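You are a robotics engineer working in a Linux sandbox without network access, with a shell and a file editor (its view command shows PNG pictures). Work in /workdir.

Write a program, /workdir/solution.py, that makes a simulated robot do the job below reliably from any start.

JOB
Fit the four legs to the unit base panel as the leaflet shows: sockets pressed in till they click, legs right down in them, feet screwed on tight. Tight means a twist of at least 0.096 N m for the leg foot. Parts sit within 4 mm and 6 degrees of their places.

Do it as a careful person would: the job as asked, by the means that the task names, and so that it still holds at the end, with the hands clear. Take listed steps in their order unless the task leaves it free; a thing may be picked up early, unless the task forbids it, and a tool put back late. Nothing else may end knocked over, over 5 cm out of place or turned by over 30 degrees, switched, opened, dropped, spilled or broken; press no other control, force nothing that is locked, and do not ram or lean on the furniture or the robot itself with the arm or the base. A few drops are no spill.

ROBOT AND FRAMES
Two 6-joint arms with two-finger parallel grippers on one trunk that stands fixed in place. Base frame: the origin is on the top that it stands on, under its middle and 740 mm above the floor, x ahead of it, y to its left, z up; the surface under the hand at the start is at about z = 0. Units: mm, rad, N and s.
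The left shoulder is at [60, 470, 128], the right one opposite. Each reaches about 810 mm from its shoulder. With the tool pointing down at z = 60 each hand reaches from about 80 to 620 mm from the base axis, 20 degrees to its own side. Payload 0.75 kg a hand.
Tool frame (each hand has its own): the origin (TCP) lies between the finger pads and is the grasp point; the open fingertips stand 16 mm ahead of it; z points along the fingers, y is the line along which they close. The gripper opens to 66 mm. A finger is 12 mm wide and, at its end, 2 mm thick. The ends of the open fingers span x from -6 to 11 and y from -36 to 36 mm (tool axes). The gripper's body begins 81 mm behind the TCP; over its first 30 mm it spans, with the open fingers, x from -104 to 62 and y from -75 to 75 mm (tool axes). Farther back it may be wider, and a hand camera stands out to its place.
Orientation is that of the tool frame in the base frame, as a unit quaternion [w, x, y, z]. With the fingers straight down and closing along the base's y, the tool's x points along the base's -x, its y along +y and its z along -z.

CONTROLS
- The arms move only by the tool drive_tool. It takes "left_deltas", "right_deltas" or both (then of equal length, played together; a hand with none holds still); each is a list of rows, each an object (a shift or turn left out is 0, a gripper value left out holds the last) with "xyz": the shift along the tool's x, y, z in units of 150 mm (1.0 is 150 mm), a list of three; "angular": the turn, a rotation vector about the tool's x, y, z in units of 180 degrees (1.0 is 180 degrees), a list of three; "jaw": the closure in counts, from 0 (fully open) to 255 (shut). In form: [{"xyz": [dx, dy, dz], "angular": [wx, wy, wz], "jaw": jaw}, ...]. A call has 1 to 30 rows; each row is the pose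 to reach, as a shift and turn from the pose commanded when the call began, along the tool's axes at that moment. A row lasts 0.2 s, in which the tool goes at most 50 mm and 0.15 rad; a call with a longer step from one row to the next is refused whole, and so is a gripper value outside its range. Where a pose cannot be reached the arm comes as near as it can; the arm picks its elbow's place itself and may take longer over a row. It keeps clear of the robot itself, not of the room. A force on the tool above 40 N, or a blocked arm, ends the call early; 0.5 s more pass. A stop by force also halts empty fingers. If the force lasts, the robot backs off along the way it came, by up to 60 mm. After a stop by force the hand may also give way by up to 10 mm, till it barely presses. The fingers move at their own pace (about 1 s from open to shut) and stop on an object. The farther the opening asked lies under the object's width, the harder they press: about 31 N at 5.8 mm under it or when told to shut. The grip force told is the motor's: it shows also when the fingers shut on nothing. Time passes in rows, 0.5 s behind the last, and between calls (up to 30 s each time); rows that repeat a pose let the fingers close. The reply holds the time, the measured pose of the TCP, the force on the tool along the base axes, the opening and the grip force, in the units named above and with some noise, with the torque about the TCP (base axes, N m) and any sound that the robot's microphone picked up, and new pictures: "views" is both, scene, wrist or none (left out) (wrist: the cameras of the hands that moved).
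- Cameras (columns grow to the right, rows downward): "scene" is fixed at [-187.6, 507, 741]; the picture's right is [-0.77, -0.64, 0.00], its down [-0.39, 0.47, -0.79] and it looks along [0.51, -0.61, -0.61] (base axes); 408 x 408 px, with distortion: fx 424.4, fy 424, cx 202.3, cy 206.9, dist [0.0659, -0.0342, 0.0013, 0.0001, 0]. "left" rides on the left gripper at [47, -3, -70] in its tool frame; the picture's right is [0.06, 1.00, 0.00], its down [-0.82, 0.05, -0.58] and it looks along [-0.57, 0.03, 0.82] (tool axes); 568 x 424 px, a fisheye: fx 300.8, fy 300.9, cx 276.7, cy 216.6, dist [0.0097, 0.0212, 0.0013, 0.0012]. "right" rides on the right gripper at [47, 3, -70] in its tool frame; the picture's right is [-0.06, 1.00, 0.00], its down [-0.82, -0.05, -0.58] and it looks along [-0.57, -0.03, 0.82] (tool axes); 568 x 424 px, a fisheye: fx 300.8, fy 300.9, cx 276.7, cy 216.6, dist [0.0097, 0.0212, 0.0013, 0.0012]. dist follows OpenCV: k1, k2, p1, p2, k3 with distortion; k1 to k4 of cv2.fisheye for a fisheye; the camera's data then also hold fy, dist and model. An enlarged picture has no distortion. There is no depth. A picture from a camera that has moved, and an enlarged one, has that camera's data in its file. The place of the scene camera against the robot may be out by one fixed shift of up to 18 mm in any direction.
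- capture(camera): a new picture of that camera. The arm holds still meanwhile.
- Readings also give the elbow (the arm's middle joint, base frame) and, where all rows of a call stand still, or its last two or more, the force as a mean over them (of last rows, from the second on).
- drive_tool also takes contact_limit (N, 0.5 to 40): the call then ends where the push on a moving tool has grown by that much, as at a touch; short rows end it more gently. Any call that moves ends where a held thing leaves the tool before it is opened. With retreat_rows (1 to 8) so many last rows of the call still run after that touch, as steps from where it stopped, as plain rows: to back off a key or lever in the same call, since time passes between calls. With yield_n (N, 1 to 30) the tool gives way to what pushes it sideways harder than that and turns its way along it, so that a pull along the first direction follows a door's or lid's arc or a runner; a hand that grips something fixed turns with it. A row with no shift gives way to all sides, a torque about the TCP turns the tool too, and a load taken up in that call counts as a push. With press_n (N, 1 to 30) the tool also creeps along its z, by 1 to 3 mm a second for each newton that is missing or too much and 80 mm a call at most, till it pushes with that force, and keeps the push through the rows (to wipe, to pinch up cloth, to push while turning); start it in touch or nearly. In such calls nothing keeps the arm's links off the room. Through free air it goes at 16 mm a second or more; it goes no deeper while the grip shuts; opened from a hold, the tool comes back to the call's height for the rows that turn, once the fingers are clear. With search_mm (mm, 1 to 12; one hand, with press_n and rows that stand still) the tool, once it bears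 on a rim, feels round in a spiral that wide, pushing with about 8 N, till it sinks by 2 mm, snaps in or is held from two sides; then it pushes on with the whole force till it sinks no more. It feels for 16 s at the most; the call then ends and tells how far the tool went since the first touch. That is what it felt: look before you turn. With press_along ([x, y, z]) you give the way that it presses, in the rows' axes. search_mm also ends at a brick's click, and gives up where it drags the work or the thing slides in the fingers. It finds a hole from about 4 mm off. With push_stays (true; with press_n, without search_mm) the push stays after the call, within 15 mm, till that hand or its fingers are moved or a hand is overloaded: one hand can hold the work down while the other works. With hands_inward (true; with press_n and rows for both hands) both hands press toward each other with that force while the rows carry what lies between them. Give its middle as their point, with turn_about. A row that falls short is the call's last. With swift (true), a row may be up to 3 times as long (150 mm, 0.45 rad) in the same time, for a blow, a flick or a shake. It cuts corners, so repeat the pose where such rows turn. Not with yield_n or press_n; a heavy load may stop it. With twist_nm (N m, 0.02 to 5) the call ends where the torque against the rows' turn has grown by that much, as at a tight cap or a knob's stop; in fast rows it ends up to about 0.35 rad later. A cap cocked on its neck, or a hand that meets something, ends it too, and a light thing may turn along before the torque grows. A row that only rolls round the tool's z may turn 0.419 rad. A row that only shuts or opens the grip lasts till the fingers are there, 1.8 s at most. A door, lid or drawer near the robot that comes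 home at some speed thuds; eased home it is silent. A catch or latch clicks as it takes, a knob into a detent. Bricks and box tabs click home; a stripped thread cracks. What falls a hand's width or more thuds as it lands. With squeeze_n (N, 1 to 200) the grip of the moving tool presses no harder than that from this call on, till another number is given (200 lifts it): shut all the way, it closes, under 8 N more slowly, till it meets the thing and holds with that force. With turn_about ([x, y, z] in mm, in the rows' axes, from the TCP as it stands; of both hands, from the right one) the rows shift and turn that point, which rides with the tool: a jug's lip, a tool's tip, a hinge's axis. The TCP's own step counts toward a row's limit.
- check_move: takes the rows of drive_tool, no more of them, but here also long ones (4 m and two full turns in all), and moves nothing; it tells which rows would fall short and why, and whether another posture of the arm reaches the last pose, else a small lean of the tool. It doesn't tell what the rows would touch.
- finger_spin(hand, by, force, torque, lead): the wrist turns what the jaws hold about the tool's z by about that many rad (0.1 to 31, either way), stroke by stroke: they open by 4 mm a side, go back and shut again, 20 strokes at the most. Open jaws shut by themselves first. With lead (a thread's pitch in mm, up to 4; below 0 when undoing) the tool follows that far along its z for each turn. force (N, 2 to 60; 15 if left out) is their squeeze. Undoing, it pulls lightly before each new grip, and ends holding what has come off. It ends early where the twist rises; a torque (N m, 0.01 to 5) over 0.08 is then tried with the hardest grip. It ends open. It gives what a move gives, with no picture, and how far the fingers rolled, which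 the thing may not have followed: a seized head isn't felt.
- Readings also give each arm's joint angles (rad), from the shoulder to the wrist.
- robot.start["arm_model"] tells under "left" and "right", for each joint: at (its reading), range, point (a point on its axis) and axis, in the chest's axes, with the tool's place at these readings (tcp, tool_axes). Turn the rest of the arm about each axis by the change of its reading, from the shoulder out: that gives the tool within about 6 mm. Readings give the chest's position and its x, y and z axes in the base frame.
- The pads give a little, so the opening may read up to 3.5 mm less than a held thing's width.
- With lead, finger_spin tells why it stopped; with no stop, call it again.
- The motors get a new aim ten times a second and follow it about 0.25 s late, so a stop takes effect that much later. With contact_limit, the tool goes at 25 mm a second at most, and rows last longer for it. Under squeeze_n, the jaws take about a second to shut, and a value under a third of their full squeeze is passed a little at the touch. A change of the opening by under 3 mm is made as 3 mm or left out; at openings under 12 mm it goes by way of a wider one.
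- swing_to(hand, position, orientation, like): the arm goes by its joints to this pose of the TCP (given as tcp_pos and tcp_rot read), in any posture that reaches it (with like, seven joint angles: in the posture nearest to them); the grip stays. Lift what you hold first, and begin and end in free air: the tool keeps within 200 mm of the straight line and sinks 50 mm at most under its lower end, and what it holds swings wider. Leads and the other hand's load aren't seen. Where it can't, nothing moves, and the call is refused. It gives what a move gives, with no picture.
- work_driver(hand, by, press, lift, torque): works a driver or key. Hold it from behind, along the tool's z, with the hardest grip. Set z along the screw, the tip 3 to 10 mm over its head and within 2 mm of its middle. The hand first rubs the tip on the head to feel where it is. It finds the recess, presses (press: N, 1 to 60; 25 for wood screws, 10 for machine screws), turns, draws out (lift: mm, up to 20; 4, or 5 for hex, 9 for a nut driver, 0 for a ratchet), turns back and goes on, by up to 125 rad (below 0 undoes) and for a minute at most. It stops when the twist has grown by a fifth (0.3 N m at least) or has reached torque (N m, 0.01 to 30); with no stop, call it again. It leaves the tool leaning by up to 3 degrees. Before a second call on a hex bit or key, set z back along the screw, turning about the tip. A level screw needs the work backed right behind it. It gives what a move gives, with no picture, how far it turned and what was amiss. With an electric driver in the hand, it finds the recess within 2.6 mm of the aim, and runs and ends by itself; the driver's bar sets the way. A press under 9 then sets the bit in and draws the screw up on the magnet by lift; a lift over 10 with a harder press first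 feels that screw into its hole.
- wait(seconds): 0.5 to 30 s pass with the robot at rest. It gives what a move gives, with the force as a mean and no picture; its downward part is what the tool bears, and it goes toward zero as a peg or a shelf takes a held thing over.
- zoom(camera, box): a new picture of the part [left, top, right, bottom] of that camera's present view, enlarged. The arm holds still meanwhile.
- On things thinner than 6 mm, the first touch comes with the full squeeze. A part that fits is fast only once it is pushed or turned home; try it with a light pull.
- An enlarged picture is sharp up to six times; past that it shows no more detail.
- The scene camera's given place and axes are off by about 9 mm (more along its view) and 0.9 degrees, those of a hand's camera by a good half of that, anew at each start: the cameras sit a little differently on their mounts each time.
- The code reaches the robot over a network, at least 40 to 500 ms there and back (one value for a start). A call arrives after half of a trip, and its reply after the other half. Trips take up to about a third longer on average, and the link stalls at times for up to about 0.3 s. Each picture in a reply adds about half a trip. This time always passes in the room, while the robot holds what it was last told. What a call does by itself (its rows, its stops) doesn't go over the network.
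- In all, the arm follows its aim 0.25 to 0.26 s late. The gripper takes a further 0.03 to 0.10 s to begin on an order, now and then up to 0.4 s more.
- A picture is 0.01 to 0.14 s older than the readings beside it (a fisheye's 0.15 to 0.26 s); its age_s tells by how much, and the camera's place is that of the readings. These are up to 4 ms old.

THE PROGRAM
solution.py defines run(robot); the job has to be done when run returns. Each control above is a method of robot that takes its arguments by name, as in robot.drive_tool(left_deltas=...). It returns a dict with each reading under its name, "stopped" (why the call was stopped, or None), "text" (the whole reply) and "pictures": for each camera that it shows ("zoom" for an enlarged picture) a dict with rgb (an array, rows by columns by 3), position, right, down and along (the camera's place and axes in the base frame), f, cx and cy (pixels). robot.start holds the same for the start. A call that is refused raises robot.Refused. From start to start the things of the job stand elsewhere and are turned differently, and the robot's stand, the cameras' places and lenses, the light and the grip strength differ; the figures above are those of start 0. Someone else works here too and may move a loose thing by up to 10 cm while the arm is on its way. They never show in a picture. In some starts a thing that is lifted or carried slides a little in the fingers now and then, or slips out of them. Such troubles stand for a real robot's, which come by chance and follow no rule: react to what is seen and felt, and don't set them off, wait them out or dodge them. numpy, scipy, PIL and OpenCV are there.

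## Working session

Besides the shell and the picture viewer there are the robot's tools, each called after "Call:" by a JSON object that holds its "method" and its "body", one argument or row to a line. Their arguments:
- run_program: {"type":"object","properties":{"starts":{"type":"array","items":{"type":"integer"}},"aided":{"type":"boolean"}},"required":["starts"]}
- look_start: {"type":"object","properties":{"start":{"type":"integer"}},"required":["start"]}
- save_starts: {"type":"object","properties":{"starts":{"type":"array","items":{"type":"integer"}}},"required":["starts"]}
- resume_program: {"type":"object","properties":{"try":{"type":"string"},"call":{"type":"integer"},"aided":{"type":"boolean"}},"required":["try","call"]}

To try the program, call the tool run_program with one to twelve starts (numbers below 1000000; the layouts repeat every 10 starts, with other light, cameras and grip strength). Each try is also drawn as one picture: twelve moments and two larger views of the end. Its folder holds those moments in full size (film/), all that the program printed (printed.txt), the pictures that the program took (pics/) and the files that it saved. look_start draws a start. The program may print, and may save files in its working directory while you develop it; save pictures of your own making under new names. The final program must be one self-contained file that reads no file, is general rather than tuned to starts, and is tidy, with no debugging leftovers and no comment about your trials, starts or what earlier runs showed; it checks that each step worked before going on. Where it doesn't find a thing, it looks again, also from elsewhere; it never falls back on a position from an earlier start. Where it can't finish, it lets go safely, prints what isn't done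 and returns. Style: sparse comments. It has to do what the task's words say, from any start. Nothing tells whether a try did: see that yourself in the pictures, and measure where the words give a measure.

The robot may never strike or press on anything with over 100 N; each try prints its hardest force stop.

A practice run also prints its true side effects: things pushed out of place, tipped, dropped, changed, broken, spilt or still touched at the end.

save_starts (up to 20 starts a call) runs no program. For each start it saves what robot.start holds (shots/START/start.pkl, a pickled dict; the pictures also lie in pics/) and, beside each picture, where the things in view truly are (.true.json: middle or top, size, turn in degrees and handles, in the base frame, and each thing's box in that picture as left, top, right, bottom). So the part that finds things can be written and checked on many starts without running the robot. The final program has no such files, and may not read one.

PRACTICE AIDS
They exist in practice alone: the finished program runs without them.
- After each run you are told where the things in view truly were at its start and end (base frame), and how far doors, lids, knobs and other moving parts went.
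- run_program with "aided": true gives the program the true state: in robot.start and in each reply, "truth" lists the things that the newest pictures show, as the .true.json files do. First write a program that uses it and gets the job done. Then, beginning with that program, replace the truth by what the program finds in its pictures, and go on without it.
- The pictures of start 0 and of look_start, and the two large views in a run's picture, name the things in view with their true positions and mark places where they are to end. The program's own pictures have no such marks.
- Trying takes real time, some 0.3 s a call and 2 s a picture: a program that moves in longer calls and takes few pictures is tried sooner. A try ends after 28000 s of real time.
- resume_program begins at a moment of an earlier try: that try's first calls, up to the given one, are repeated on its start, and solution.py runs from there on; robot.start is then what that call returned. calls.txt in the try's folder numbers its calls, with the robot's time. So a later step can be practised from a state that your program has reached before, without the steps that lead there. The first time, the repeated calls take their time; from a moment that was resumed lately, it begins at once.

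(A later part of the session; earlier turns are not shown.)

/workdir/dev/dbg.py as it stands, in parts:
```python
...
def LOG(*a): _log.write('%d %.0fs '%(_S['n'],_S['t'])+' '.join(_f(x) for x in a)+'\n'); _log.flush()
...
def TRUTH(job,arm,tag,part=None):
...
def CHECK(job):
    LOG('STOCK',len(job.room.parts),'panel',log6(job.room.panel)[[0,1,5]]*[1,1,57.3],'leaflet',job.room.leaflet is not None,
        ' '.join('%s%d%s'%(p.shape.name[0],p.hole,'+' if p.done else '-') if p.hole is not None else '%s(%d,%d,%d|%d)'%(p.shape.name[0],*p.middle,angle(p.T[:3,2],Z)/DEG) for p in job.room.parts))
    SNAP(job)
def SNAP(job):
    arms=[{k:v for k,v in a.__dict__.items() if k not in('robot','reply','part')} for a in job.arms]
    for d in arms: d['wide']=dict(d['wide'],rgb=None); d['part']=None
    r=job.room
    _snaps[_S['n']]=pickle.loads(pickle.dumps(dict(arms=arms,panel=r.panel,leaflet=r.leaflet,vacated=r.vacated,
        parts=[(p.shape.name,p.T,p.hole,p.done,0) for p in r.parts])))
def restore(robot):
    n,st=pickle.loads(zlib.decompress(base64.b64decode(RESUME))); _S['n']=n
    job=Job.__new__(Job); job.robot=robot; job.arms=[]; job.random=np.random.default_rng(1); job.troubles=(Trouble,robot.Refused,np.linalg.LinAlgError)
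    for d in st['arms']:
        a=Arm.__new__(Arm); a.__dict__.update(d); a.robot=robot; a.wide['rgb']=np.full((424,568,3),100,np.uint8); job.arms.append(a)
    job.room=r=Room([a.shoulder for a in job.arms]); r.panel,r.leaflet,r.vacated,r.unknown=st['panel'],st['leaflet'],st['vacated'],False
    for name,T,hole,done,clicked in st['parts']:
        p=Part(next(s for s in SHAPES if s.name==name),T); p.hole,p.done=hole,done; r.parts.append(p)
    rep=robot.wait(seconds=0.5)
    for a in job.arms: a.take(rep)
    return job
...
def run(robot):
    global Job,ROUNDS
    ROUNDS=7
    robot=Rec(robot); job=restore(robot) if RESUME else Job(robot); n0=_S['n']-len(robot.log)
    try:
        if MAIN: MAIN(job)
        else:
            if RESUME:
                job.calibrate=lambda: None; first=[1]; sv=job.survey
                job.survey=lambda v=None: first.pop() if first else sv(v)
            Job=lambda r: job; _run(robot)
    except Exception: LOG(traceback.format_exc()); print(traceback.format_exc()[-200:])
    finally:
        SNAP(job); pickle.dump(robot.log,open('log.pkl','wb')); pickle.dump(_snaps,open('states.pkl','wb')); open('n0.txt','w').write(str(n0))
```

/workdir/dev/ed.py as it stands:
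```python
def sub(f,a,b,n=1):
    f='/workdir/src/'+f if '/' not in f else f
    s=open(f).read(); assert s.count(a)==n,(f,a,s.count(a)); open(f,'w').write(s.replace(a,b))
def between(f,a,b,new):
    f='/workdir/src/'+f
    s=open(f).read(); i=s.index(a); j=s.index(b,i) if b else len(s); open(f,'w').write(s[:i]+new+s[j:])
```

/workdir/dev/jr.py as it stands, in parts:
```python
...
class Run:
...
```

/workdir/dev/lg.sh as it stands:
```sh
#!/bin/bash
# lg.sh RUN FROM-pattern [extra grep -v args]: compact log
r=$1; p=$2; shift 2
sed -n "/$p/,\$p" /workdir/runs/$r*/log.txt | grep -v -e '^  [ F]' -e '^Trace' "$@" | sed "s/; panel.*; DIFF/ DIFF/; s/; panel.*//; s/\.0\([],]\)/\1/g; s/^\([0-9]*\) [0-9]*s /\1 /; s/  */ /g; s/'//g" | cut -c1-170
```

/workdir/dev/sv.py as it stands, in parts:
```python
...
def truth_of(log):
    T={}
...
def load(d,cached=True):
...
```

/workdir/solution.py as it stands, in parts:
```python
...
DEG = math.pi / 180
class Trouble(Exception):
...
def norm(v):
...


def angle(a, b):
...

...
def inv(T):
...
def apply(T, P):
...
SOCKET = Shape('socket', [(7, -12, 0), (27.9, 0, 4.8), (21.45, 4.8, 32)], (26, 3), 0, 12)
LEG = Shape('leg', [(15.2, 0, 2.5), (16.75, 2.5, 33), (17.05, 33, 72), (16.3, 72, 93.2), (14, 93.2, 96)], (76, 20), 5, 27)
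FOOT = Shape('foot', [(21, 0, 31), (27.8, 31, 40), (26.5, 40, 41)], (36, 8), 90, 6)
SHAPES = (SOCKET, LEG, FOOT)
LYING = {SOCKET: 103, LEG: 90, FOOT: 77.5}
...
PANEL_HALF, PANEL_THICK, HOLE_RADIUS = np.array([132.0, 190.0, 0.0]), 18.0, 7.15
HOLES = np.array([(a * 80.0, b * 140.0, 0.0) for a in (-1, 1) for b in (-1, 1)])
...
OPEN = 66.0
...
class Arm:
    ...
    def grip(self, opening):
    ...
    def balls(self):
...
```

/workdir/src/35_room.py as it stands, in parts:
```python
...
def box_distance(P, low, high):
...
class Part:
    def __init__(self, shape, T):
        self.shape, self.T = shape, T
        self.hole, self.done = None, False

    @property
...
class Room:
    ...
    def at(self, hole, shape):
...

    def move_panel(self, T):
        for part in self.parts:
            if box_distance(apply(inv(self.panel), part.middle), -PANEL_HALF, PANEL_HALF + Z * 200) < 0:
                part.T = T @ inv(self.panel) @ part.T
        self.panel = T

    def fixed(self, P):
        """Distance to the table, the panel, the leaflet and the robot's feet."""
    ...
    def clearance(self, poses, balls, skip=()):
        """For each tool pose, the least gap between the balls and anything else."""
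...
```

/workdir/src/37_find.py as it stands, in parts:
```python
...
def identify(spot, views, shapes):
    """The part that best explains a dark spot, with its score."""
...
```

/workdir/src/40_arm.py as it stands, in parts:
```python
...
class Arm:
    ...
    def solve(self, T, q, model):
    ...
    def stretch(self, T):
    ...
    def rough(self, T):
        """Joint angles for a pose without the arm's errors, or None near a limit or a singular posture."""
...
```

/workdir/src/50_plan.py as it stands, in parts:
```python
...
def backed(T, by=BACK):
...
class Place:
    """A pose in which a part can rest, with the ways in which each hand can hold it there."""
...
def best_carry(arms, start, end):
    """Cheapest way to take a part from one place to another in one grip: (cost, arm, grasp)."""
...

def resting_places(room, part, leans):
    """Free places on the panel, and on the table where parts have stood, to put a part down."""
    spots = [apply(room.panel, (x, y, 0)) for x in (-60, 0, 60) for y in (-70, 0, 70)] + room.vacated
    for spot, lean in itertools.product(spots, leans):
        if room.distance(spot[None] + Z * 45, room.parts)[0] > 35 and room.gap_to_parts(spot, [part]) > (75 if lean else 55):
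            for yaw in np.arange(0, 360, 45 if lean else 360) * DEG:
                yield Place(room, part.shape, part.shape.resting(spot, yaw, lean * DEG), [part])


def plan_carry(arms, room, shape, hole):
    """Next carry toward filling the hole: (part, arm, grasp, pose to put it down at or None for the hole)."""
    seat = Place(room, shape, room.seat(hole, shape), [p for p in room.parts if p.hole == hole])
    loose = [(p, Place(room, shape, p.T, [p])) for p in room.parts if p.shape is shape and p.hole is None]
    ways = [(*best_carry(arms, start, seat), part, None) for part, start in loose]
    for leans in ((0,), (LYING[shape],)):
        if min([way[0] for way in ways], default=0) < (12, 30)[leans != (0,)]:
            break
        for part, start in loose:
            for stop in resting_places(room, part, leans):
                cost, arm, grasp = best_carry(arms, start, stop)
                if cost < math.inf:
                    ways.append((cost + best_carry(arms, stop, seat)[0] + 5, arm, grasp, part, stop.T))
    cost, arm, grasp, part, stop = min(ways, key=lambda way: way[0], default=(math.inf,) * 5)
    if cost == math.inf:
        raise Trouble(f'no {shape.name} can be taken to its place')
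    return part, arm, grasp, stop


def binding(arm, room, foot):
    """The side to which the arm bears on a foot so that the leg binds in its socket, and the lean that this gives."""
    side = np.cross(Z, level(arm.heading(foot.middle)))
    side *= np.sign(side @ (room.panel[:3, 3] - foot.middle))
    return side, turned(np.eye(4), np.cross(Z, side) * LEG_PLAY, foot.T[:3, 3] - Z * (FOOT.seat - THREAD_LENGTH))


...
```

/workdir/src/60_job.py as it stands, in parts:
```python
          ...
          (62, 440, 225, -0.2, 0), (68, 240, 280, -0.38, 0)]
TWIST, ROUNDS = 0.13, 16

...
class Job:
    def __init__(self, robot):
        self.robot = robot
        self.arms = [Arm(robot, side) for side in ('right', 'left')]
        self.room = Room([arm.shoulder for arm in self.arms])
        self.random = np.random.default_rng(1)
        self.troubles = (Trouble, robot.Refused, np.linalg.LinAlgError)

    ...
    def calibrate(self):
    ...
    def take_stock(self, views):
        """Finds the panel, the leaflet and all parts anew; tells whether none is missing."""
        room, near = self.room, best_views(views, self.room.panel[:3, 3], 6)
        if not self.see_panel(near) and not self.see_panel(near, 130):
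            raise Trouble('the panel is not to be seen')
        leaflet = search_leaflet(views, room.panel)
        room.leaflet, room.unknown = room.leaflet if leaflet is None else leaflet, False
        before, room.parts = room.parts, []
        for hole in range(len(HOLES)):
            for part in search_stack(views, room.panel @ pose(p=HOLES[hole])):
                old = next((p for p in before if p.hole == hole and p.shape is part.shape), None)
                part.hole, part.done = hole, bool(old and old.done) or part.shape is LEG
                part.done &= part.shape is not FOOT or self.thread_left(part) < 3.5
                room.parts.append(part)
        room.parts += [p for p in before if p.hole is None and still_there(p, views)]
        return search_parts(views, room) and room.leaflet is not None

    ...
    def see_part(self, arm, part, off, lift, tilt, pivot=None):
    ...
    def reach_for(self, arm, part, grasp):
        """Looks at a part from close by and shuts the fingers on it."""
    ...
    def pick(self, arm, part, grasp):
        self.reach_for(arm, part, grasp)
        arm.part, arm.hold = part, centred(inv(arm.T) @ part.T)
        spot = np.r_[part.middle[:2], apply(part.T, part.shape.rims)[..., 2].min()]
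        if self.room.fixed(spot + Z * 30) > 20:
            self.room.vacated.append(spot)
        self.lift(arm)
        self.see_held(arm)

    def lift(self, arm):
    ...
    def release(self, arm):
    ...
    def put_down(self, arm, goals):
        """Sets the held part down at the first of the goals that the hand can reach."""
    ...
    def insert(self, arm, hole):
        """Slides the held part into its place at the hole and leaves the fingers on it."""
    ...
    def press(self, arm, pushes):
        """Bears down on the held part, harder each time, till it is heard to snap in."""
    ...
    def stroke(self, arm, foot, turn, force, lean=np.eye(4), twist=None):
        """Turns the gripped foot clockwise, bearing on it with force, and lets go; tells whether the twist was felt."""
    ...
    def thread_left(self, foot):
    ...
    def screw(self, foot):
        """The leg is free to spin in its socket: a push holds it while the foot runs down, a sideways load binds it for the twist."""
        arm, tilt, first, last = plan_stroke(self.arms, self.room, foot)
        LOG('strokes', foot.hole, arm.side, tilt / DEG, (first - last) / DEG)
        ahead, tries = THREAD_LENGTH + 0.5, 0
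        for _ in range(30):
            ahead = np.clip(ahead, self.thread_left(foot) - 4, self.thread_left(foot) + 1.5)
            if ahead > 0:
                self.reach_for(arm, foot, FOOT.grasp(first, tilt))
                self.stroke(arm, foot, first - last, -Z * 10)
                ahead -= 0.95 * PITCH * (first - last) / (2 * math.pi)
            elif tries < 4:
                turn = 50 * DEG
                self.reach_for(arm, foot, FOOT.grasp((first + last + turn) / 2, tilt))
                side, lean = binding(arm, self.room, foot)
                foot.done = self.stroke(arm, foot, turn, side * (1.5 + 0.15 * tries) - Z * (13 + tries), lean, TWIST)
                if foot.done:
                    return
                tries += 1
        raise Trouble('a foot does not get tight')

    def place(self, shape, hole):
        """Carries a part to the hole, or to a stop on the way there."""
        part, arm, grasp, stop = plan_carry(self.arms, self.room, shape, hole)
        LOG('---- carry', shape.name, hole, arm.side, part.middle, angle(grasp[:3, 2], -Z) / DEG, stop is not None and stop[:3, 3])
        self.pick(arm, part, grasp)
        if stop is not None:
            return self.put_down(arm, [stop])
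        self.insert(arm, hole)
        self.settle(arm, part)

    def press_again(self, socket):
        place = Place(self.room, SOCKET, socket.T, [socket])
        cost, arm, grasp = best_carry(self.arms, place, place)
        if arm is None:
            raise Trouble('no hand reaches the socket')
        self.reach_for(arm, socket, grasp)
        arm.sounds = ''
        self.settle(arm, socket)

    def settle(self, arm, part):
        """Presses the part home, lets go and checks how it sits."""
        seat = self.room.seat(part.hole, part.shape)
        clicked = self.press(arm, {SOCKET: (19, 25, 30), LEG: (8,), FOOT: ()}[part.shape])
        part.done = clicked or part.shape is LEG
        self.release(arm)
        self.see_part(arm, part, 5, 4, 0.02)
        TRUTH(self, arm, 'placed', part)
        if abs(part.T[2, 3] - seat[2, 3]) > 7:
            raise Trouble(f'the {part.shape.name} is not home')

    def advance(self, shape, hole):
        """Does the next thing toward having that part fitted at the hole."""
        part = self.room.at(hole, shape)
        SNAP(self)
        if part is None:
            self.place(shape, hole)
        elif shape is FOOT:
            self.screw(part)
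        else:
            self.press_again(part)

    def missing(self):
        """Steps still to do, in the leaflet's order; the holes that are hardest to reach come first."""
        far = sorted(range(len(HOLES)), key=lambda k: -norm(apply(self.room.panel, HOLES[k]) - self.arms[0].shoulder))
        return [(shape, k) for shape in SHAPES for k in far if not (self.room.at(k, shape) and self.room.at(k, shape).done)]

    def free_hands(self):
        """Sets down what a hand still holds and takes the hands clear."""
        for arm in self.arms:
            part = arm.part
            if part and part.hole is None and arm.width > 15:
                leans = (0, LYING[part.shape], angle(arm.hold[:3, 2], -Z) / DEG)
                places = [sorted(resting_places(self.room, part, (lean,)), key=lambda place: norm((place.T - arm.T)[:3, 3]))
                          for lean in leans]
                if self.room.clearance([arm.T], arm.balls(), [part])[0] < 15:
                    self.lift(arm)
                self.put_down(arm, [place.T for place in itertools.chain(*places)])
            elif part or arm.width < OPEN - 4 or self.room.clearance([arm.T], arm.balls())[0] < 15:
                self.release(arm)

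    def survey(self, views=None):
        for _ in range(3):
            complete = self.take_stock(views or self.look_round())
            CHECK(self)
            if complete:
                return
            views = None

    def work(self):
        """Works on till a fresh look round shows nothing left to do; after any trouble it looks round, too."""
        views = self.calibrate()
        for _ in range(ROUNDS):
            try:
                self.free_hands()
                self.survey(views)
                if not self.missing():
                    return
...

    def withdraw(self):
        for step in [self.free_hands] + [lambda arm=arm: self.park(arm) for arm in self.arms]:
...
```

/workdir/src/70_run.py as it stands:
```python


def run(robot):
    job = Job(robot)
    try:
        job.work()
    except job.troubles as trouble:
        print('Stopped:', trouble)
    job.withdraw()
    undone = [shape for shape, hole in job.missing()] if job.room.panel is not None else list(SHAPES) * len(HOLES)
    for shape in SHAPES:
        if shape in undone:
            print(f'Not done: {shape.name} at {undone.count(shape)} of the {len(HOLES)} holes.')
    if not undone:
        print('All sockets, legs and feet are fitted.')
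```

```bash
cd /workdir; python3 - <<'E'
exec(open('/workdir/dev/ed.py').read())
F='35_room.py'
sub(F,'''        self.shape, self.T = shape, T
        self.hole, self.done = None, False
''','''        self.shape, self.T, self.hole = shape, T, None
''')
sub(F,'''    def move_panel(self, T):
        for part in self.parts:
            if box_distance(apply(inv(self.panel), part.middle), -PANEL_HALF, PANEL_HALF + Z * 200) < 0:
''','''    def on_panel(self, part):
        return box_distance(apply(inv(self.panel), part.middle), -PANEL_HALF, PANEL_HALF + Z * 200) < 0

    def move_panel(self, T):
        for part in self.parts:
            if self.on_panel(part):
''')
F='50_plan.py'
between(F,'def plan_carry(','def binding(','''def cheapest_carry(arms, room, parts, seat):
    """Goes by way of a stop, upright or else lying, only where the direct carries are strained."""
    loose = [(part, Place(room, part.shape, part.T, [part])) for part in parts]
    ways = [(*best_carry(arms, start, seat), part, None) for part, start in loose]
    for lean, strained in ((0, 12), (LYING[seat.shape], 30)):
        if min([way[0] for way in ways], default=0) < strained:
            break
        for part, start in loose:
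            for stop in resting_places(room, part, lean):
                cost, arm, grasp = best_carry(arms, start, stop)
                if cost < math.inf:
                    ways.append((cost + best_carry(arms, stop, seat)[0] + 5, arm, grasp, part, stop.T))
    return min(ways, key=lambda way: way[0], default=(math.inf,) * 5)


def plan_carry(arms, room, shape, hole):
    """Next carry toward filling the hole: (part, arm, grasp, pose to put it down at or None for the hole)."""
    loose = [p for p in room.parts if p.shape is shape and p.hole is None]
    in_the_way = [p for p in loose if room.on_panel(p)]
    seat = Place(room, shape, room.seat(hole, shape), [p for p in room.parts if p.hole == hole] + in_the_way)
    for parts in (in_the_way, loose):
        cost, arm, grasp, part, stop = cheapest_carry(arms, room, parts, seat)
        if cost < math.inf:
            return part, arm, grasp, stop
    raise Trouble(f'no {shape.name} can be taken to its place')


''')
sub(F,"def resting_places(room, part, leans):","def resting_places(room, part, lean):")
sub(F,"    for spot, lean in itertools.product(spots, leans):\n","    for spot in spots:\n")
F='60_job.py'
sub(F,"TWIST, ROUNDS = 0.13, 16","TWIST, PATIENCE = 0.13, 6")
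sub(F,"        self.random = np.random.default_rng(1)\n","        self.fast, self.presses = set(), [0] * len(HOLES)\n        self.random = np.random.default_rng(1)\n")
sub(F,'''                old = next((p for p in before if p.hole == hole and p.shape is part.shape), None)
                part.hole, part.done = hole, bool(old and old.done) or part.shape is LEG
                part.done &= part.shape is not FOOT or self.thread_left(part) < 3.5
                room.parts.append(part)
''','''                part.hole = hole
                room.parts.append(part)
                if part.shape is FOOT and self.thread_left(part) > 3.5:
                    self.fast.discard((FOOT, hole))
''')
sub(F,"        if self.room.fixed(spot + Z * 30) > 20:\n","        if spot[2] < 3 and self.room.fixed(spot + Z * 30) > 20:\n")
sub(F,'''                foot.done = self.stroke(arm, foot, turn, side * (1.5 + 0.15 * tries) - Z * (13 + tries), lean, TWIST)
                if foot.done:
                    return
''','''                if self.stroke(arm, foot, turn, side * (1.5 + 0.15 * tries) - Z * (13 + tries), lean, TWIST):
                    return self.fast.add((FOOT, foot.hole))
''')
between(F,"    def place(self, shape, hole):","    def advance(",'''    def place(self, shape, hole):
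        """Carries a part to the hole, or to a stop on the way there."""
        part, arm, grasp, stop = plan_carry(self.arms, self.room, shape, hole)
        LOG('---- carry', shape.name, hole, arm.side, part.middle, angle(grasp[:3, 2], -Z) / DEG, stop is not None and stop[:3, 3])
        self.pick(arm, part, grasp)
        if stop is not None:
            return self.put_down(arm, [stop])
        self.fast.discard((shape, hole))
        self.insert(arm, hole)
        self.settle(arm, part, {SOCKET: (19, 25), LEG: (8,), FOOT: ()}[shape])

    def press_again(self, socket):
        self.presses[socket.hole] += 1
        if self.presses[socket.hole] > 4:
            print('A socket goes no deeper, but was not heard to click.')
            return self.fast.add((SOCKET, socket.hole))
        place = Place(self.room, SOCKET, socket.T, [socket])
        cost, arm, grasp = best_carry(self.arms, place, place)
        if arm is None:
            raise Trouble('no hand reaches the socket')
        self.reach_for(arm, socket, grasp)
        arm.sounds = ''
        self.settle(arm, socket, (19, 25, 30))

    def settle(self, arm, part, pushes):
        """Presses the part home, lets go and checks how it sits."""
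        seat = self.room.seat(part.hole, part.shape)
        if self.press(arm, pushes) and part.shape is SOCKET:
            self.fast.add((SOCKET, part.hole))
        self.release(arm)
        self.see_part(arm, part, 5, 4, 0.02)
        TRUTH(self, arm, 'placed', part)
        if abs(part.T[2, 3] - seat[2, 3]) > 7:
            raise Trouble(f'the {part.shape.name} is not home')

''')
sub(F,"        return [(shape, k) for shape in SHAPES for k in far if not (self.room.at(k, shape) and self.room.at(k, shape).done)]",
"        return [(shape, k) for shape in SHAPES for k in far\n                if not (self.room.at(k, shape) and (shape is LEG or (shape, k) in self.fast))]")
between(F,"    def free_hands(self):","    def survey(",'''    def free_hands(self):
        """Sets down what a hand still holds and takes the hands clear."""
        room = self.room
        for arm in self.arms:
            part = arm.part if arm.part and arm.part.hole is None else None
            if part:
                arm.grip(0)
            if part and arm.width > 15:
                goals = [T for lean in (0, LYING[part.shape], angle(arm.hold[:3, 2], -Z) / DEG)
                         for T in sorted((p.T for p in resting_places(room, part, lean)), key=lambda T: norm((T - room.panel)[:2, 3]))]
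                if room.clearance([arm.T], arm.balls(), [part])[0] < 15:
                    self.lift(arm)
                self.put_down(arm, goals)
            elif arm.part or arm.width < OPEN - 4 or room.clearance([arm.T], arm.balls())[0] < 15:
                self.release(arm)

''')
between(F,"    def work(self):","    def withdraw(",'''    def work(self, views):
        """Works on till a fresh look round shows nothing left to do; after any trouble it looks round, too."""
        fewest, idle = math.inf, 0
        while idle < PATIENCE:
            try:
                self.free_hands()
                self.survey(views)
                if not self.missing():
                    return
                for _ in range(40):
                    if self.missing():
                        self.advance(*self.missing()[0])
            except self.troubles as trouble:
                print('Trouble:', trouble)
                LOG('#### trouble', trouble)
            left = len(self.missing())
            views, fewest, idle = None, min(fewest, left), 0 if left < fewest else idle + 1

''')
sub('70_run.py',"job.work()","job.work(job.calibrate())")
D='/workdir/dev/dbg.py'
sub(D,"'+' if p.done else '-'","'+' if (p.shape,p.hole) in job.fast else '-'")
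sub(D,"p.T,p.hole,p.done,0)","p.T,p.hole,(p.shape,p.hole) in job.fast,0)")
sub(D,"p.hole,p.done=hole,done; r.parts.append(p)","p.hole=hole; r.parts.append(p)\n        if done: job.fast.add((p.shape,hole))")
sub(D,"job.arms=[]; ","job.arms=[]; job.fast=set(); job.presses=[0]*4; ")
sub(D,"    global Job,ROUNDS\n    ROUNDS=7\n","    global Job,PATIENCE\n    PATIENCE=4\n")
E
dev/build.sh dbg.py; grep -n '\.done' solution.py; python3 -m pyflakes solution.py 2>/dev/null | head; cat dev/c6.py
```

```text
exec(open('/workdir/dev/sv.py').read().split("if __name__")[0])
LOG=lambda *a:None
for d in sorted(glob.glob('/workdir/runs/01[12]_*'))[eval('slice(%s)'%sys.argv[1])]:
    start,log,out=pickle.load(open(d+'/log.pkl','rb')); tr=truth_of(log)
    class Rb: pass
    rb=Rb(); rb.start=start; job=Job(rb); room=job.room; room.unknown=False
    for t in tr:
        c=np.array(t['centre'],float)
        if 'panel' in t['name']: room.panel=pose(p=c+Z*9)
        elif 'leaflet' in t['name']: room.leaflet=pose(rot(Z*(t['yaw']+90)*DEG),c*[1,1,0])@pose(p=(-96,0,0))
        else:
            S={'socket':SOCKET,'leg':LEG,'foot':FOOT}[t['name'].split()[-1]]; R=rot(Z*t['yaw']*DEG)@rot(Y*t['tilt']*DEG)
            room.parts.append(Part(S,pose(R,c-R@S.middle)))
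    t0=time.time(); out=[]
    while job.missing():
        S,k=job.missing()[0]
        part,arm,g,stop=plan_carry(job.arms,room,S,k)
        c=strain(arm,room,[part.T@g],hand_balls(66),[part])
        out.append('%s%d%s %.0f(%.0f)%s'%(S.name[0],k,arm.side[0],angle(g[:3,2],-Z)/DEG*np.sign(g[2,0]*-1+1e-9),c,'' if stop is None else '>%s'%stop[:2,3].round()))
        if stop is not None: part.T=stop
        else:
            part.T=room.seat(k,S); part.hole=k; part.done=True
            if S is FOOT:
                a,tilt,f,l=plan_stroke(job.arms,room,part); out.append('[%s %.0f %.0f]'%(a.side[0],tilt/DEG,(f-l)/DEG))
    print(d[-7:],' '.join(out),'%.0fs'%(time.time()-t0))
```

Call:
{"method": "run_program", "body": {
  "starts": [27,20,24],
  "aided": true
}}

```text
start 27: the program ran to its end; ended at 373 s after 269 calls; force stops 0; side effects: none; picture: runs/025_start27/film.png
truly, at the start (base frame, mm): unit leg middle [61.0, -328.0, 48.0], turned -172.0 degrees; unit leg middle [269.0, -408.0, 48.0], turned 168.0 degrees; unit leg middle [384.0, -418.0, 48.0], turned -102.0 degrees; unit leg middle [439.0, -407.0, 48.0], turned -96.0 degrees; leg socket middle [372.0, 222.0, 28.0], turned -90.0 degrees; leg foot middle [241.0, -530.0, 21.0], turned 90.0 degrees; leg socket middle [372.0, 138.0, 28.0], turned -90.0 degrees; leg foot middle [152.0, -230.0, 21.0], turned -56.0 degrees; leg socket middle [164.0, 198.0, 22.0], turned 167.0 degrees; leg foot middle [487.0, -497.0, 21.0], turned -47.0 degrees; leg socket middle [288.0, 138.0, 28.0], turned -90.0 degrees; leg foot middle [350.0, -642.0, 21.0], turned 95.0 degrees; unit base panel middle [350.0, -150.0, 9.0], turned -90.0 degrees; leaflet middle [634.0, -107.0, 133.0], turned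 -95.0 degrees
truly, at the end (base frame, mm): unit leg middle [61.0, -328.0, 48.0], turned -172.0 degrees; unit leg middle [269.0, -408.0, 48.0], turned 168.0 degrees; unit leg middle [384.0, -418.0, 48.0], turned -102.0 degrees; unit leg middle [439.0, -407.0, 48.0], turned -96.0 degrees; leg socket middle [270.0, -8.0, 28.0], turned -116.0 degrees; leg foot middle [304.0, -212.0, 43.0], turned 134.0 degrees; leg socket middle [430.0, -9.0, 28.0], turned -97.0 degrees; leg foot middle [152.0, -230.0, 21.0], turned -56.0 degrees; leg socket middle [164.0, 198.0, 22.0], turned 167.0 degrees; leg foot middle [487.0, -497.0, 21.0], turned -47.0 degrees; leg socket middle [428.0, -289.0, 28.0], turned -137.0 degrees; leg foot middle [350.0, -642.0, 21.0], turned 95.0 degrees; unit base panel middle [349.0, -149.0, 9.0], turned -90.0 degrees
Trouble: the right arm cannot take that path
Trouble: the right arm cannot take that path
Trouble: the right arm cannot take that path
Trouble: the right arm cannot take that path
Trouble: the right arm cannot take that path
Not done: socket at 1 of the 4 holes.
Not done: leg at 4 of the 4 holes.
Not done: foot at 4 of the 4 holes.

start 20: the program ran to its end; ended at 2365 s after 1430 calls; force stops 0; side effects: none; picture: runs/025_start20/film.png
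truly, at the start (base frame, mm): unit leg middle [376.0, -496.0, 48.0], turned 143.0 degrees; unit leg middle [270.0, -415.0, 48.0], turned -88.0 degrees; unit leg middle [475.0, -380.0, 48.0], turned -103.0 degrees; unit leg middle [568.0, -394.0, 48.0], turned -180.0 degrees; leg socket middle [439.0, 293.0, 22.0], turned 123.0 degrees; leg foot middle [417.0, -670.0, 21.0], turned -141.0 degrees; leg socket middle [501.0, 120.0, 22.0], turned 113.0 degrees; leg foot middle [149.0, -296.0, 21.0], turned -32.0 degrees; leg socket middle [274.0, 215.0, 22.0], turned -89.0 degrees; leg foot middle [493.0, -486.0, 21.0], turned -34.0 degrees; leg socket middle [338.0, 138.0, 28.0], turned -90.0 degrees; leg foot middle [689.0, -534.0, 21.0], turned 80.0 degrees; unit base panel middle [400.0, -150.0, 9.0], turned -90.0 degrees; leaflet middle [698.0, -135.0, 133.0], turned -89.0 degrees
truly, at the end (base frame, mm): unit leg middle [312.0, -288.0, 71.0], turned 1.0 degrees; unit leg middle [472.0, -292.0, 71.0], turned 175.0 degrees; unit leg middle [319.0, -8.0, 71.0], turned 147.0 degrees; unit leg middle [478.0, -12.0, 71.0], turned -57.0 degrees; leg socket middle [312.0, -288.0, 28.0], turned 13.0 degrees; leg foot middle [472.0, -292.0, 122.0], turned 154.0 degrees; leg socket middle [479.0, -12.0, 28.0], turned 87.0 degrees; leg foot middle [312.0, -288.0, 122.0], turned 135.0 degrees; leg socket middle [472.0, -292.0, 28.0], turned 16.0 degrees; leg foot middle [319.0, -8.0, 122.0], turned -135.0 degrees; leg socket middle [319.0, -8.0, 28.0], turned -111.0 degrees; leg foot middle [478.0, -12.0, 122.0], turned -135.0 degrees; unit base panel middle [396.0, -150.0, 9.0], turned -91.0 degrees
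Trouble: the fingers missed the socket
All sockets, legs and feet are fitted.

start 24: the program ran to its end; ended at 1760 s after 1241 calls; force stops 0; side effects: none; picture: runs/025_start24/film.png
truly, at the start (base frame, mm): unit leg middle [196.0, -270.0, 48.0], turned 128.0 degrees; unit leg middle [323.0, -399.0, 48.0], turned 66.0 degrees; unit leg middle [393.0, -393.0, 48.0], turned -89.0 degrees; unit leg middle [436.0, -444.0, 48.0], turned -97.0 degrees; leg socket middle [476.0, 278.0, 22.0], turned 62.0 degrees; leg foot middle [215.0, -477.0, 21.0], turned -84.0 degrees; leg socket middle [422.0, 138.0, 28.0], turned -90.0 degrees; leg foot middle [435.0, -640.0, 21.0], turned -5.0 degrees; leg socket middle [338.0, 222.0, 28.0], turned -90.0 degrees; leg foot middle [400.0, -537.0, 21.0], turned 0.0 degrees; leg socket middle [316.0, 73.0, 22.0], turned 0.0 degrees; leg foot middle [519.0, -511.0, 21.0], turned -135.0 degrees; unit base panel middle [400.0, -150.0, 9.0], turned -90.0 degrees
truly, at the end (base frame, mm): unit leg middle [322.0, -10.0, 71.0], turned -42.0 degrees; unit leg middle [482.0, -12.0, 71.0], turned -56.0 degrees; unit leg middle [479.0, -293.0, 71.0], turned -170.0 degrees; unit leg middle [318.0, -291.0, 71.0], turned -166.0 degrees; leg socket middle [478.0, -293.0, 28.0], turned -80.0 degrees; leg foot middle [318.0, -291.0, 122.0], turned -108.0 degrees; leg socket middle [322.0, -11.0, 28.0], turned -116.0 degrees; leg foot middle [479.0, -293.0, 122.0], turned -66.0 degrees; leg socket middle [318.0, -291.0, 28.0], turned -133.0 degrees; leg foot middle [322.0, -10.0, 122.0], turned -88.0 degrees; leg socket middle [482.0, -13.0, 28.0], turned 38.0 degrees; leg foot middle [482.0, -12.0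, 122.0], turned 124.0 degrees; unit base panel middle [400.0, -152.0, 9.0], turned -91.0 degrees
All sockets, legs and feet are fitted.
```

```bash
cd /workdir; sed -i "s/prev=k$/prev=k/" dev/dg.py; python3 dev/dg.py 025; grep STOCK runs/025_start27/log.txt | cut -c1-330; dev/lg.sh 025_start27 'carry socket 0' -e ' sunk' | head -30
```

```text
== 025_start20 ['1429', '2361s']
   251 #### trouble the fingers missed the socket
   carries 15 | 3r t44 s120 n12 k1 short=0 T 0.42/47 | 1r t30 s170 n8 k1 short=0 T 0.34/31 | 2r t0 s190 n7 k1 short=-1 T 0.33/38 | 0r t0 s190 n7 k1 short=0 T 0.36/42 | 0r t0 s190 n3 k1 short=0 T 0.32/37
   weak 786:leg 48/0.71
== 025_start24 ['1240', '1754s']
   carries 14 | 3r t44 s120 n11 k1 short=0 T 0.43/61 | 1r t30 s170 n8 k1 short=1 T 0.28/28 | 2r t0 s190 n7 k1 short=0 T 0.32/42 | 0r t0 s190 n7 k1 short=-1 T 0.45/50
   weak 307:leg 134/0.72, 1029:foot 80/0.72
== 025_start27 ['267', '368s']
   263 #### trouble the right arm cannot take that path
   264 #### trouble the right arm cannot take that path
   265 #### trouble the right arm cannot take that path
   266 #### trouble the right arm cannot take that path
   267 #### trouble the right arm cannot take that path
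   carries 4 | 
   moved 238:socket 8mm 4deg
102 128s STOCK 12 panel [ 343.3 -151.5   -0.3] leaflet True s(369,138,28|0) s(286,140,27|0) f(144,-230,21|0) s(369,224,26|0) l(431,-408,47|0) l(260,-408,48|0) f(478,-499,20|0) f(340,-643,20|0) l(376,-419,47|0) f(160,200,20|179) s(232,-530,24|179) l(52,-327,48|0)
235 ---- carry socket 0 right [ 232.2 -530.8 24.8] 135.00 [ 276.4 -226.2 45.3]
238 see socket 84 0.78 [ 1. 0.9 7.9 -0.8 -3.5 -0. ]
245 at [-0. 0.3 -0. -0.1 0.8 -0.1]
247 held
249 see socket 63 0.98 [-1.7 0. -1.2 -0. 0. -0. ]
250 held
252 see socket 63 0.98 [-0.1 -0. -1. -0. 0. -0. ]
259 over [-0.6 0.9 -0.8 0.1 0.1 -0. ]
260 truth over foot [298, -213, 49] y136 t73
263 #### trouble the right arm cannot take that path
264 #### trouble the right arm cannot take that path
265 #### trouble the right arm cannot take that path
266 #### trouble the right arm cannot take that path
267 #### trouble the right arm cannot take that path
```

View /workdir/runs/025_start27/film.png

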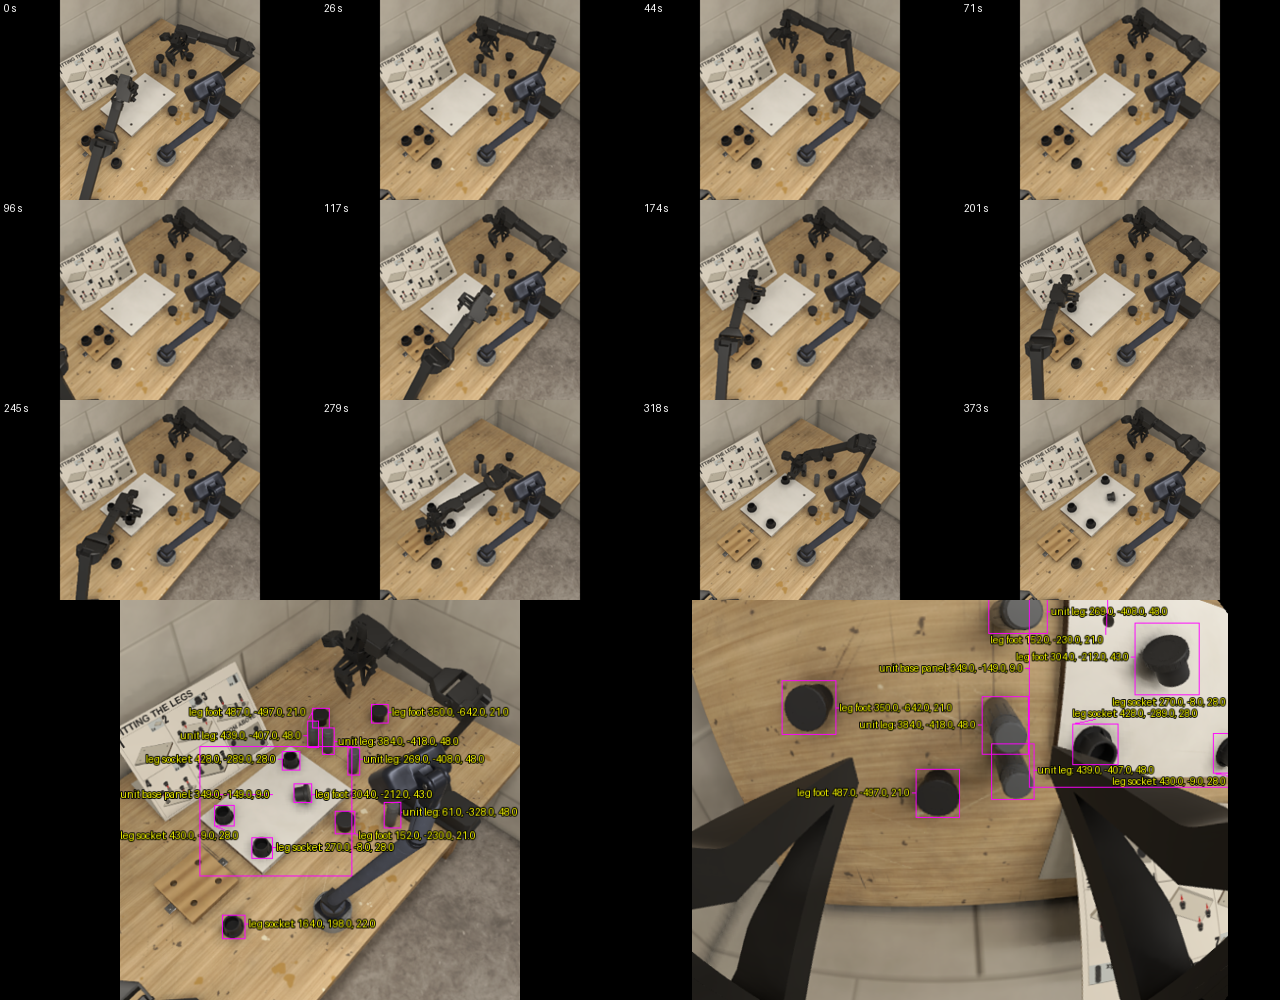

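```bash
cd /workdir; cat dev/sv.py | head -40; dev/lg.sh 025_start20 'carry socket 0' -e ' sunk' | head -12; grep -B3 -A1 STOCK runs/025_start20/log.txt | cut -c1-250 | tail -14
```

```text
exec(open('/workdir/dev/lib.py').read())
import os
def truth_of(log):
    T={}
    for n,kw,r in log:
        for t in r.get('truth') or []: T[(t['name'],tuple(np.round(np.array(t['centre'])/4)))]=t
    return list(T.values())
def load(d,cached=True):
    start,log,out=pickle.load(open(d+'/log.pkl','rb'))
    class Rb: pass
    rb=Rb(); rb.start=start; panel=None; arms=[];views=[];panels=[]
    for side in ('right','left'):
        a=Arm(rb,side); a.mount,qs=out[side]
        pics=[r['pictures'][side] for n,kw,r in log if n=='capture' and kw['camera']==side]
        vs=[]
        for q,p in zip(qs,pics):
            T=a.true(q)[0]; v=View(p,T@a.mount,q); v.hide_fingers(T,66); vs.append(v)
        if not cached:
            if panel is None: panel=search_panel(vs[:7])
            panels.append(a.calibrate(vs,panel))
        arms.append(a); views.append(vs)
    if cached:
        errs,panel=pickle.load(open(d+'/cal.pkl','rb'))
        for a,e,vs in zip(arms,errs,views): a.correct(e,vs)
    else:
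        panel=align(arms,panels,views); pickle.dump(([a.errors for a in arms],panel),open(d+'/cal.pkl','wb'))
    return arms,views[0]+views[1],panel,truth_of(log)
if __name__=='__main__':
    DEBUG=len(sys.argv)>1
    for d in sorted(glob.glob('/workdir/runs/01[12]_*')):
        arms,vs,panel,tr=load(d,False)
        print(d[-7:],(log6(panel)*[1,1,1,57,57,57])[[0,1,5]],[(np.degrees(a.errors[:6]).round(1).tolist()) for a in arms])
239 ---- carry socket 0 left [439.8 290.9 23.2] 30.00 [396.9 -77.2 30. ]
243 see socket 117 0.93 [-0.3 0.2 -0.9 -0. -0.1 -0. ]
250 at [ 0.4 0.2 -0.4 -0.2 0.3 0.1]
251 #### trouble the fingers missed the socket
315 panel 989 0.88 [-0.1 -0.9 0. -0. -0. 0.1]
315 STOCK 12 panel [ 396.5 -148. -0.1] leaflet True s1+ s2+ s3+ l(472,-382,47|0) l(565,-396,47|0) l(267,-414,48|0) f(148,-295,21|0) l(373,-496,47|0) f(489,-487,20|0) f(68
315 ---- carry socket 0 left [517.5 329.4 22.1] 30.00 [396.7 -78. 29.9]
318 see socket 125 0.99 [ 3.4 1.3 -0.1 0.4 -1.3 0.1]
325 at [ 0.6 -0.2 -0.7 -0.2 -0.2 -0.3]
327 held
329 see socket 91 0.98 [ 1.5 0.6 -1.2 0.1 -0. -0.1]
330 held
315 494s panel 989 0.88 [-0.1 -0.9  0.  -0.  -0.   0.1]
315 494s STOCK 12 panel [ 396.5 -148.    -0.1] leaflet True s1+ s2+ s3+ l(472,-382,47|0) l(565,-396,47|0) l(267,-414,48|0) f(148,-295,21|0) l(373,-496,47|0) f(489,-487,20|0) f(684,-537,20|0) f(412,-671,20|1) s(517,329,22|29)
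315 494s ---- carry socket 0 left [517.5 329.4  22.1] 30.00 [396.7 -78.   29.9]
--
1249 2079s stroke 1.87 [ -0.9   1.2 -13. ] True 0.36 q6 42 F1 2.9 [-0.6 -0.3  0.9]
1253 2084s    truth stroke foot [318, -293, 122] y-155 t0; leg [318, -293, 71] y71 t0; socket [318, -293, 28] y26 t0; panel [399, -153, 9] y-90 t0; DIFF 134
1315 2176s panel 282 1.00 [ 0.6  0.3  0.2 -0.2  0.1  0. ]
1315 2176s STOCK 12 panel [ 397.1 -154.3   -0.8] leaflet True s0+ l0- f0- s1+ l1- f1+ s2+ l2- f2+ s3+ l3- f3+
1315 2176s strokes 0 right 0.00 190.00
--
1363 2265s stroke 1.64 [ -0.9   1.2 -13. ] True 0.32 q6 37 F1 1.9 [-5.2  3.2  1.3]
1367 2269s    truth stroke foot [312, -288, 122] y135 t0; leg [312, -288, 71] y1 t0; socket [312, -288, 28] y13 t0; panel [396, -150, 9] y-91 t0; DIFF 134
1429 2361s panel 535 0.82 [-2.8  2.6  0.2  0.2 -0.1 -0.8]
1429 2361s STOCK 12 panel [ 394.3 -151.7   -1.6] leaflet True s0+ l0- f0+ s1+ l1- f1+ s2+ l2- f2+ s3+ l3- f3+
```

```bash
cd /workdir; cat > dev/surveys.py <<'E'
exec(open('/workdir/dev/sv.py').read().split("if __name__")[0])
exec(open('/workdir/dev/jr.py').read())
LOG=lambda *a:None
def all_surveys(sel=None):
    ds=sorted(glob.glob('/workdir/runs/01[12]_*'))+sorted(d for d in glob.glob('/workdir/runs/0[2-9]*') if d[14:17]>='024' and open(d+'/n0.txt').read()=='0')
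    for d in ds[sel or slice(None)]:
        name=d.split('/')[-1]
        if name<'02':
            arms,vs,panel,tr=load(d)
        else:
            R=Run(name); n=min(R.states); vs=R.survey(0,n); panel=R.states[n]['panel']; arms=list(R.arms.values()); tr=truth_of(R.log[:n])
        yield name,arms,vs,panel,tr
E
cat > dev/k3.py <<'E'
exec(open('/workdir/dev/surveys.py').read())
ALL=list(STANCES)
for name,arms,vs,panel,tr in all_surveys(slice(int(sys.argv[1]),None,2)):
    P=[t for t in tr if 'panel' in t['name']]
    off=panel[:3,3]-P[0]['centre'] if P else np.zeros(3); out=[]
    for t in tr:
        k=t['name'].split()[-1]
        if k not in('socket','foot'): continue
        spot=(np.array(t['centre'])+off)*[1,1,0]; sc={}
        for key,st in (('s',ALL[:3]),('s!',ALL[3:5]),('f',ALL[7:8]),('f!',ALL[8:]),('l',ALL[5:7])):
            STANCES=[(a,b,0) for a,b,c in st]; sc[key]=identify(spot,vs,SHAPES)[0]
        true=sc.pop(k[0]); w=max(sc,key=sc.get); other=sc['f' if k[0]=='s' else 's']
        out.append('%s%d/%d %.0f %s%+.0f u%+.0f'%(k[0],t['centre'][2],t['tilt'],true*100,w,(sc[w]-true)*100,(other-true)*100))
    print(name[-7:],' | '.join(out),flush=True)
E
(python3 dev/k3.py 0 > /tmp/a.txt &  python3 dev/k3.py 1 > /tmp/b.txt; wait); cat /tmp/a.txt /tmp/b.txt
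```

```text
Traceback (most recent call last):
  File "/workdir/dev/k3.py", line 3, in <module>
    for name,arms,vs,panel,tr in all_surveys(slice(int(sys.argv[1]),None,2)):
                                 ~~~~~~~~~~~^^^^^^^^^^^^^^^^^^^^^^^^^^^^^^^^
  File "<string>", line 9, in all_surveys
  File "<string>", line 24, in load
  File "/workdir/src/40_arm.py", line 297, in correct
    self.T = self.true(self.q)[0]
             ~~~~~~~~~^^^^^^^^
  File "/workdir/src/40_arm.py", line 56, in true
    return T @ exp6(e[10:]), J
               ~~~~^^^^^^^^
  File "/workdir/src/10_geom.py", line 66, in exp6
    return pose(rot(x[3:6]), x[:3])
                ~~~^^^^^^^^
  File "/workdir/src/10_geom.py", line 35, in rot
    return cv2.Rodrigues(np.array(v, float).reshape(3, 1))[0]
                         ~~~~~~~~~~~~~~~~~~~~~~~~~~^^^^^^
ValueError: cannot reshape array of size 2 into shape (3,1)
Traceback (most recent call last):
  File "/workdir/dev/k3.py", line 3, in <module>
    for name,arms,vs,panel,tr in all_surveys(slice(int(sys.argv[1]),None,2)):
                                 ~~~~~~~~~~~^^^^^^^^^^^^^^^^^^^^^^^^^^^^^^^^
  File "<string>", line 9, in all_surveys
  File "<string>", line 24, in load
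  File "/workdir/src/40_arm.py", line 297, in correct
    self.T = self.true(self.q)[0]
             ~~~~~~~~~^^^^^^^^
  File "/workdir/src/40_arm.py", line 56, in true
    return T @ exp6(e[10:]), J
               ~~~~^^^^^^^^
  File "/workdir/src/10_geom.py", line 66, in exp6
    return pose(rot(x[3:6]), x[:3])
                ~~~^^^^^^^^
  File "/workdir/src/10_geom.py", line 35, in rot
    return cv2.Rodrigues(np.array(v, float).reshape(3, 1))[0]
                         ~~~~~~~~~~~~~~~~~~~~~~~~~~^^^^^^
ValueError: cannot reshape array of size 2 into shape (3,1)
```

```bash
cd /workdir; python3 dev/sv.py >/dev/null; (python3 dev/k3.py 0 > /tmp/a.txt &  python3 dev/k3.py 1 > /tmp/b.txt; wait); cat /tmp/a.txt /tmp/b.txt
```

```text
_start2 s28/0 76 s!-33 u-47 | f21/0 65 s-10 u-10 | s28/0 74 s!-29 u-56 | f21/0 82 s!-20 u-30 | s22/0 75 f!-7 u-61 | f21/0 78 s!-20 u-32 | s28/0 57 s!-16 u-24 | f21/0 69 s!-11 u-34
_start6 s22/0 68 f!-15 u-61 | f21/0 89 s!-29 u-37 | s22/29 65 s!-26 u-41 | f21/0 89 s!-24 u-43 | s22/0 74 f!-2 u-67 | f21/0 91 s!-22 u-38 | s22/29 66 s!-27 u-54 | f21/0 93 s!-28 u-46
start10 s22/0 76 f!-22 u-64 | f21/0 81 s!-25 u-33 | s22/0 90 f!-10 u-61 | f21/0 86 s!-20 u-37 | s22/29 80 s!-25 u-44 | f21/0 87 s!-25 u-33 | s28/0 94 f!-44 u-62 | f21/0 89 s!-25 u-45
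start14 s22/29 65 s!-28 u-48 | f21/0 78 s!-15 u-37 | s28/0 93 s!-47 u-62 | f21/0 75 s!-18 u-28 | s28/0 83 s!-39 u-63 | f21/0 84 s!-25 u-35 | s22/29 72 f!-38 u-42 | f21/0 86 s!-22 u-36
start18 s23/14 72 s!-36 u-61 | f21/0 57 s-18 u-18 | s22/29 70 s!-35 u-52 | f21/0 81 s!-20 u-36 | s22/0 66 f!-12 u-43 | f21/0 83 s!-26 u-37 | s28/0 89 s!-44 u-73 | f21/0 60 s!-6 u-19
_start1 s22/29 73 s!-32 u-62 | f21/0 72 s!-18 u-32 | s22/29 72 s!-34 u-65 | f21/0 83 s!-12 u-42 | s22/29 76 s!-35 u-57 | f21/0 89 s!-28 u-36 | s28/0 88 f!-42 u-58 | f21/0 89 s!-26 u-48
_start3 s22/0 94 f!-25 u-67 | f21/0 73 s!-19 u-32 | s28/0 97 s!-57 u-68 | f21/0 93 s!-30 u-39 | s28/0 91 f!-46 u-62 | f21/0 81 s!-22 u-41 | s28/0 90 f!-36 u-64 | f21/0 92 s!-19 u-36
_start7 s28/0 62 s!-22 u-36 | f21/0 73 s!-9 u-32 | s28/0 83 f!-26 u-44 | f21/0 71 s!-2 u-20 | s22/0 73 f!-1 u-60 | f21/0 78 s-29 u-29 | s28/0 89 f!-16 u-21 | f21/0 77 s!-16 u-33
start24 s22/29 71 s!-37 u-59 | f21/0 78 s!-13 u-42 | s28/0 97 s!-47 u-55 | f21/0 85 s!-17 u-27 | s28/0 77 s!-33 u-52 | f21/0 78 s!-13 u-23 | s22/29 75 f!-34 u-44 | f21/0 86 s!-14 u-33
_start3 s22/0 92 f!-32 u-60 | f21/0 76 s!-21 u-34 | s28/0 97 s!-50 u-78 | f21/0 50 s-24 u-24 | s28/0 87 s!-46 u-68 | f21/0 90 s!-28 u-40 | s28/0 93 f!-45 u-63 | f21/0 97 s!-28 u-47
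_start7 s28/0 59 s!-14 u-31 | f21/0 76 s!-15 u-32 | s28/0 79 f!-34 u-52 | f21/0 56 s!+5 u-9 | s22/0 62 f!-3 u-40 | f21/0 61 s!-18 u-23 | s28/0 71 s!-21 u-34 | f21/0 76 s!-17 u-34
start11 s22/29 73 s!-35 u-65 | f21/0 70 s!-18 u-22 | s22/29 69 f!-39 u-69 | f21/0 85 s!-13 u-35 | s22/29 85 s!-44 u-62 | f21/0 86 s!-21 u-39 | s28/0 90 f!-41 u-57 | f21/0 75 s!-23 u-26
start15 s22/0 70 f!-6 u-42 | f21/0 76 s!-16 u-36 | s22/29 43 s!-22 u-43 | f21/0 82 s!-19 u-38 | s22/0 66 f!-8 u-48 | f21/0 78 s!-24 u-40 | s28/0 58 s!-19 u-30 | f21/0 29 s!-7 u-17
start19 s22/29 66 s!-24 u-44 | f21/0 76 s!-18 u-32 | s22/29 65 s!-32 u-55 | f21/0 85 s!-16 u-29 | s22/0 91 f!-6 u-72 | f21/0 89 s!-28 u-38 | s28/0 83 s!-41 u-58 | f21/0 43 f!-24 u-31
_start2 s28/0 82 s!-38 u-55 | f21/0 65 s!-9 u-20 | s28/0 79 s!-41 u-61 | f21/0 75 s!-18 u-29 | s22/0 76 f!-14 u-64 | f21/0 78 s!-24 u-34 | s28/0 76 f!-26 u-44 | f21/0 82 s!-16 u-35
_start6 s22/0 65 f!-18 u-56 | f21/0 86 s!-23 u-41 | s22/29 65 f!-35 u-52 | f21/0 89 s!-4 u-28 | s22/0 81 f!-4 u-67 | f21/0 92 s!-24 u-43 | s22/29 75 s!-29 u-45 | f21/0 92 s!-20 u-43
start20 s22/0 76 f!-21 u-56 | f21/0 86 s!-21 u-39 | s22/0 87 f!-9 u-55 | f21/0 78 s!-18 u-34 | s22/29 81 s!-36 u-43 | f21/0 91 s!-30 u-43 | s28/0 95 f!-40 u-61 | f21/0 96 s!-30 u-48
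start27 s28/0 63 s!-18 u-38 | f21/0 73 s!-16 u-28 | s28/0 97 f!-34 u-57 | f21/0 85 s!-24 u-41 | s22/0 54 f!+4 u-36 | f21/0 78 s!-23 u-33 | s28/0 86 f!-9 u-22 | f21/0 82 s!-18 u-36
```

```bash
cd /workdir; cat > dev/k1.py <<'E'
exec(open('/workdir/dev/jr.py').read())
R=Run('025_start27'); a=R.arm(263,'right'); print(a.q, a.T[:3,3], a.T[:3,2], a.stretch(a.T)); q=a.q
for h in (4,12,25,45,75):
    q=a.solve(backed(a.T,h),q,a.true); print(h,q,a.rough(backed(a.T,h)))
E
python3 dev/k1.py; dev/lg.sh 025_start27 'carry socket 0' | head -16 | tail -9
```

```text
[ 0.92 -0.14  2.52 -0.6   0.18  0.61] [ 279.65 -223.63   48.25] [ 0.42  0.36 -0.83] 0.392062654268094
4 [ 0.92 -0.16  2.53 -0.57  0.19  0.57] [ 0.92 -0.16  2.53 -0.56  0.23  0.59]
12 [ 0.93 -0.19  2.53 -0.51  0.22  0.52] [ 0.92 -0.2   2.54 -0.51  0.25  0.54]
25 [ 0.94 -0.25  2.54 -0.45  0.27  0.46] [ 0.93 -0.25  2.55 -0.44  0.3   0.47]
45 [ 0.95 -0.34  2.54 -0.37  0.35  0.39] [ 0.94 -0.34  2.55 -0.36  0.38  0.4 ]
75 [ 0.97 -0.46  2.54 -0.31  0.48  0.33] [ 0.96 -0.47  2.54 -0.3   0.51  0.35]
259 over [-0.6 0.9 -0.8 0.1 0.1 -0. ]
260 truth over foot [298, -213, 49] y136 t73
261 sunk 0 4.01
262 sunk 0 3.63
263 #### trouble the right arm cannot take that path
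264 #### trouble the right arm cannot take that path
265 #### trouble the right arm cannot take that path
266 #### trouble the right arm cannot take that path
267 #### trouble the right arm cannot take that path
```

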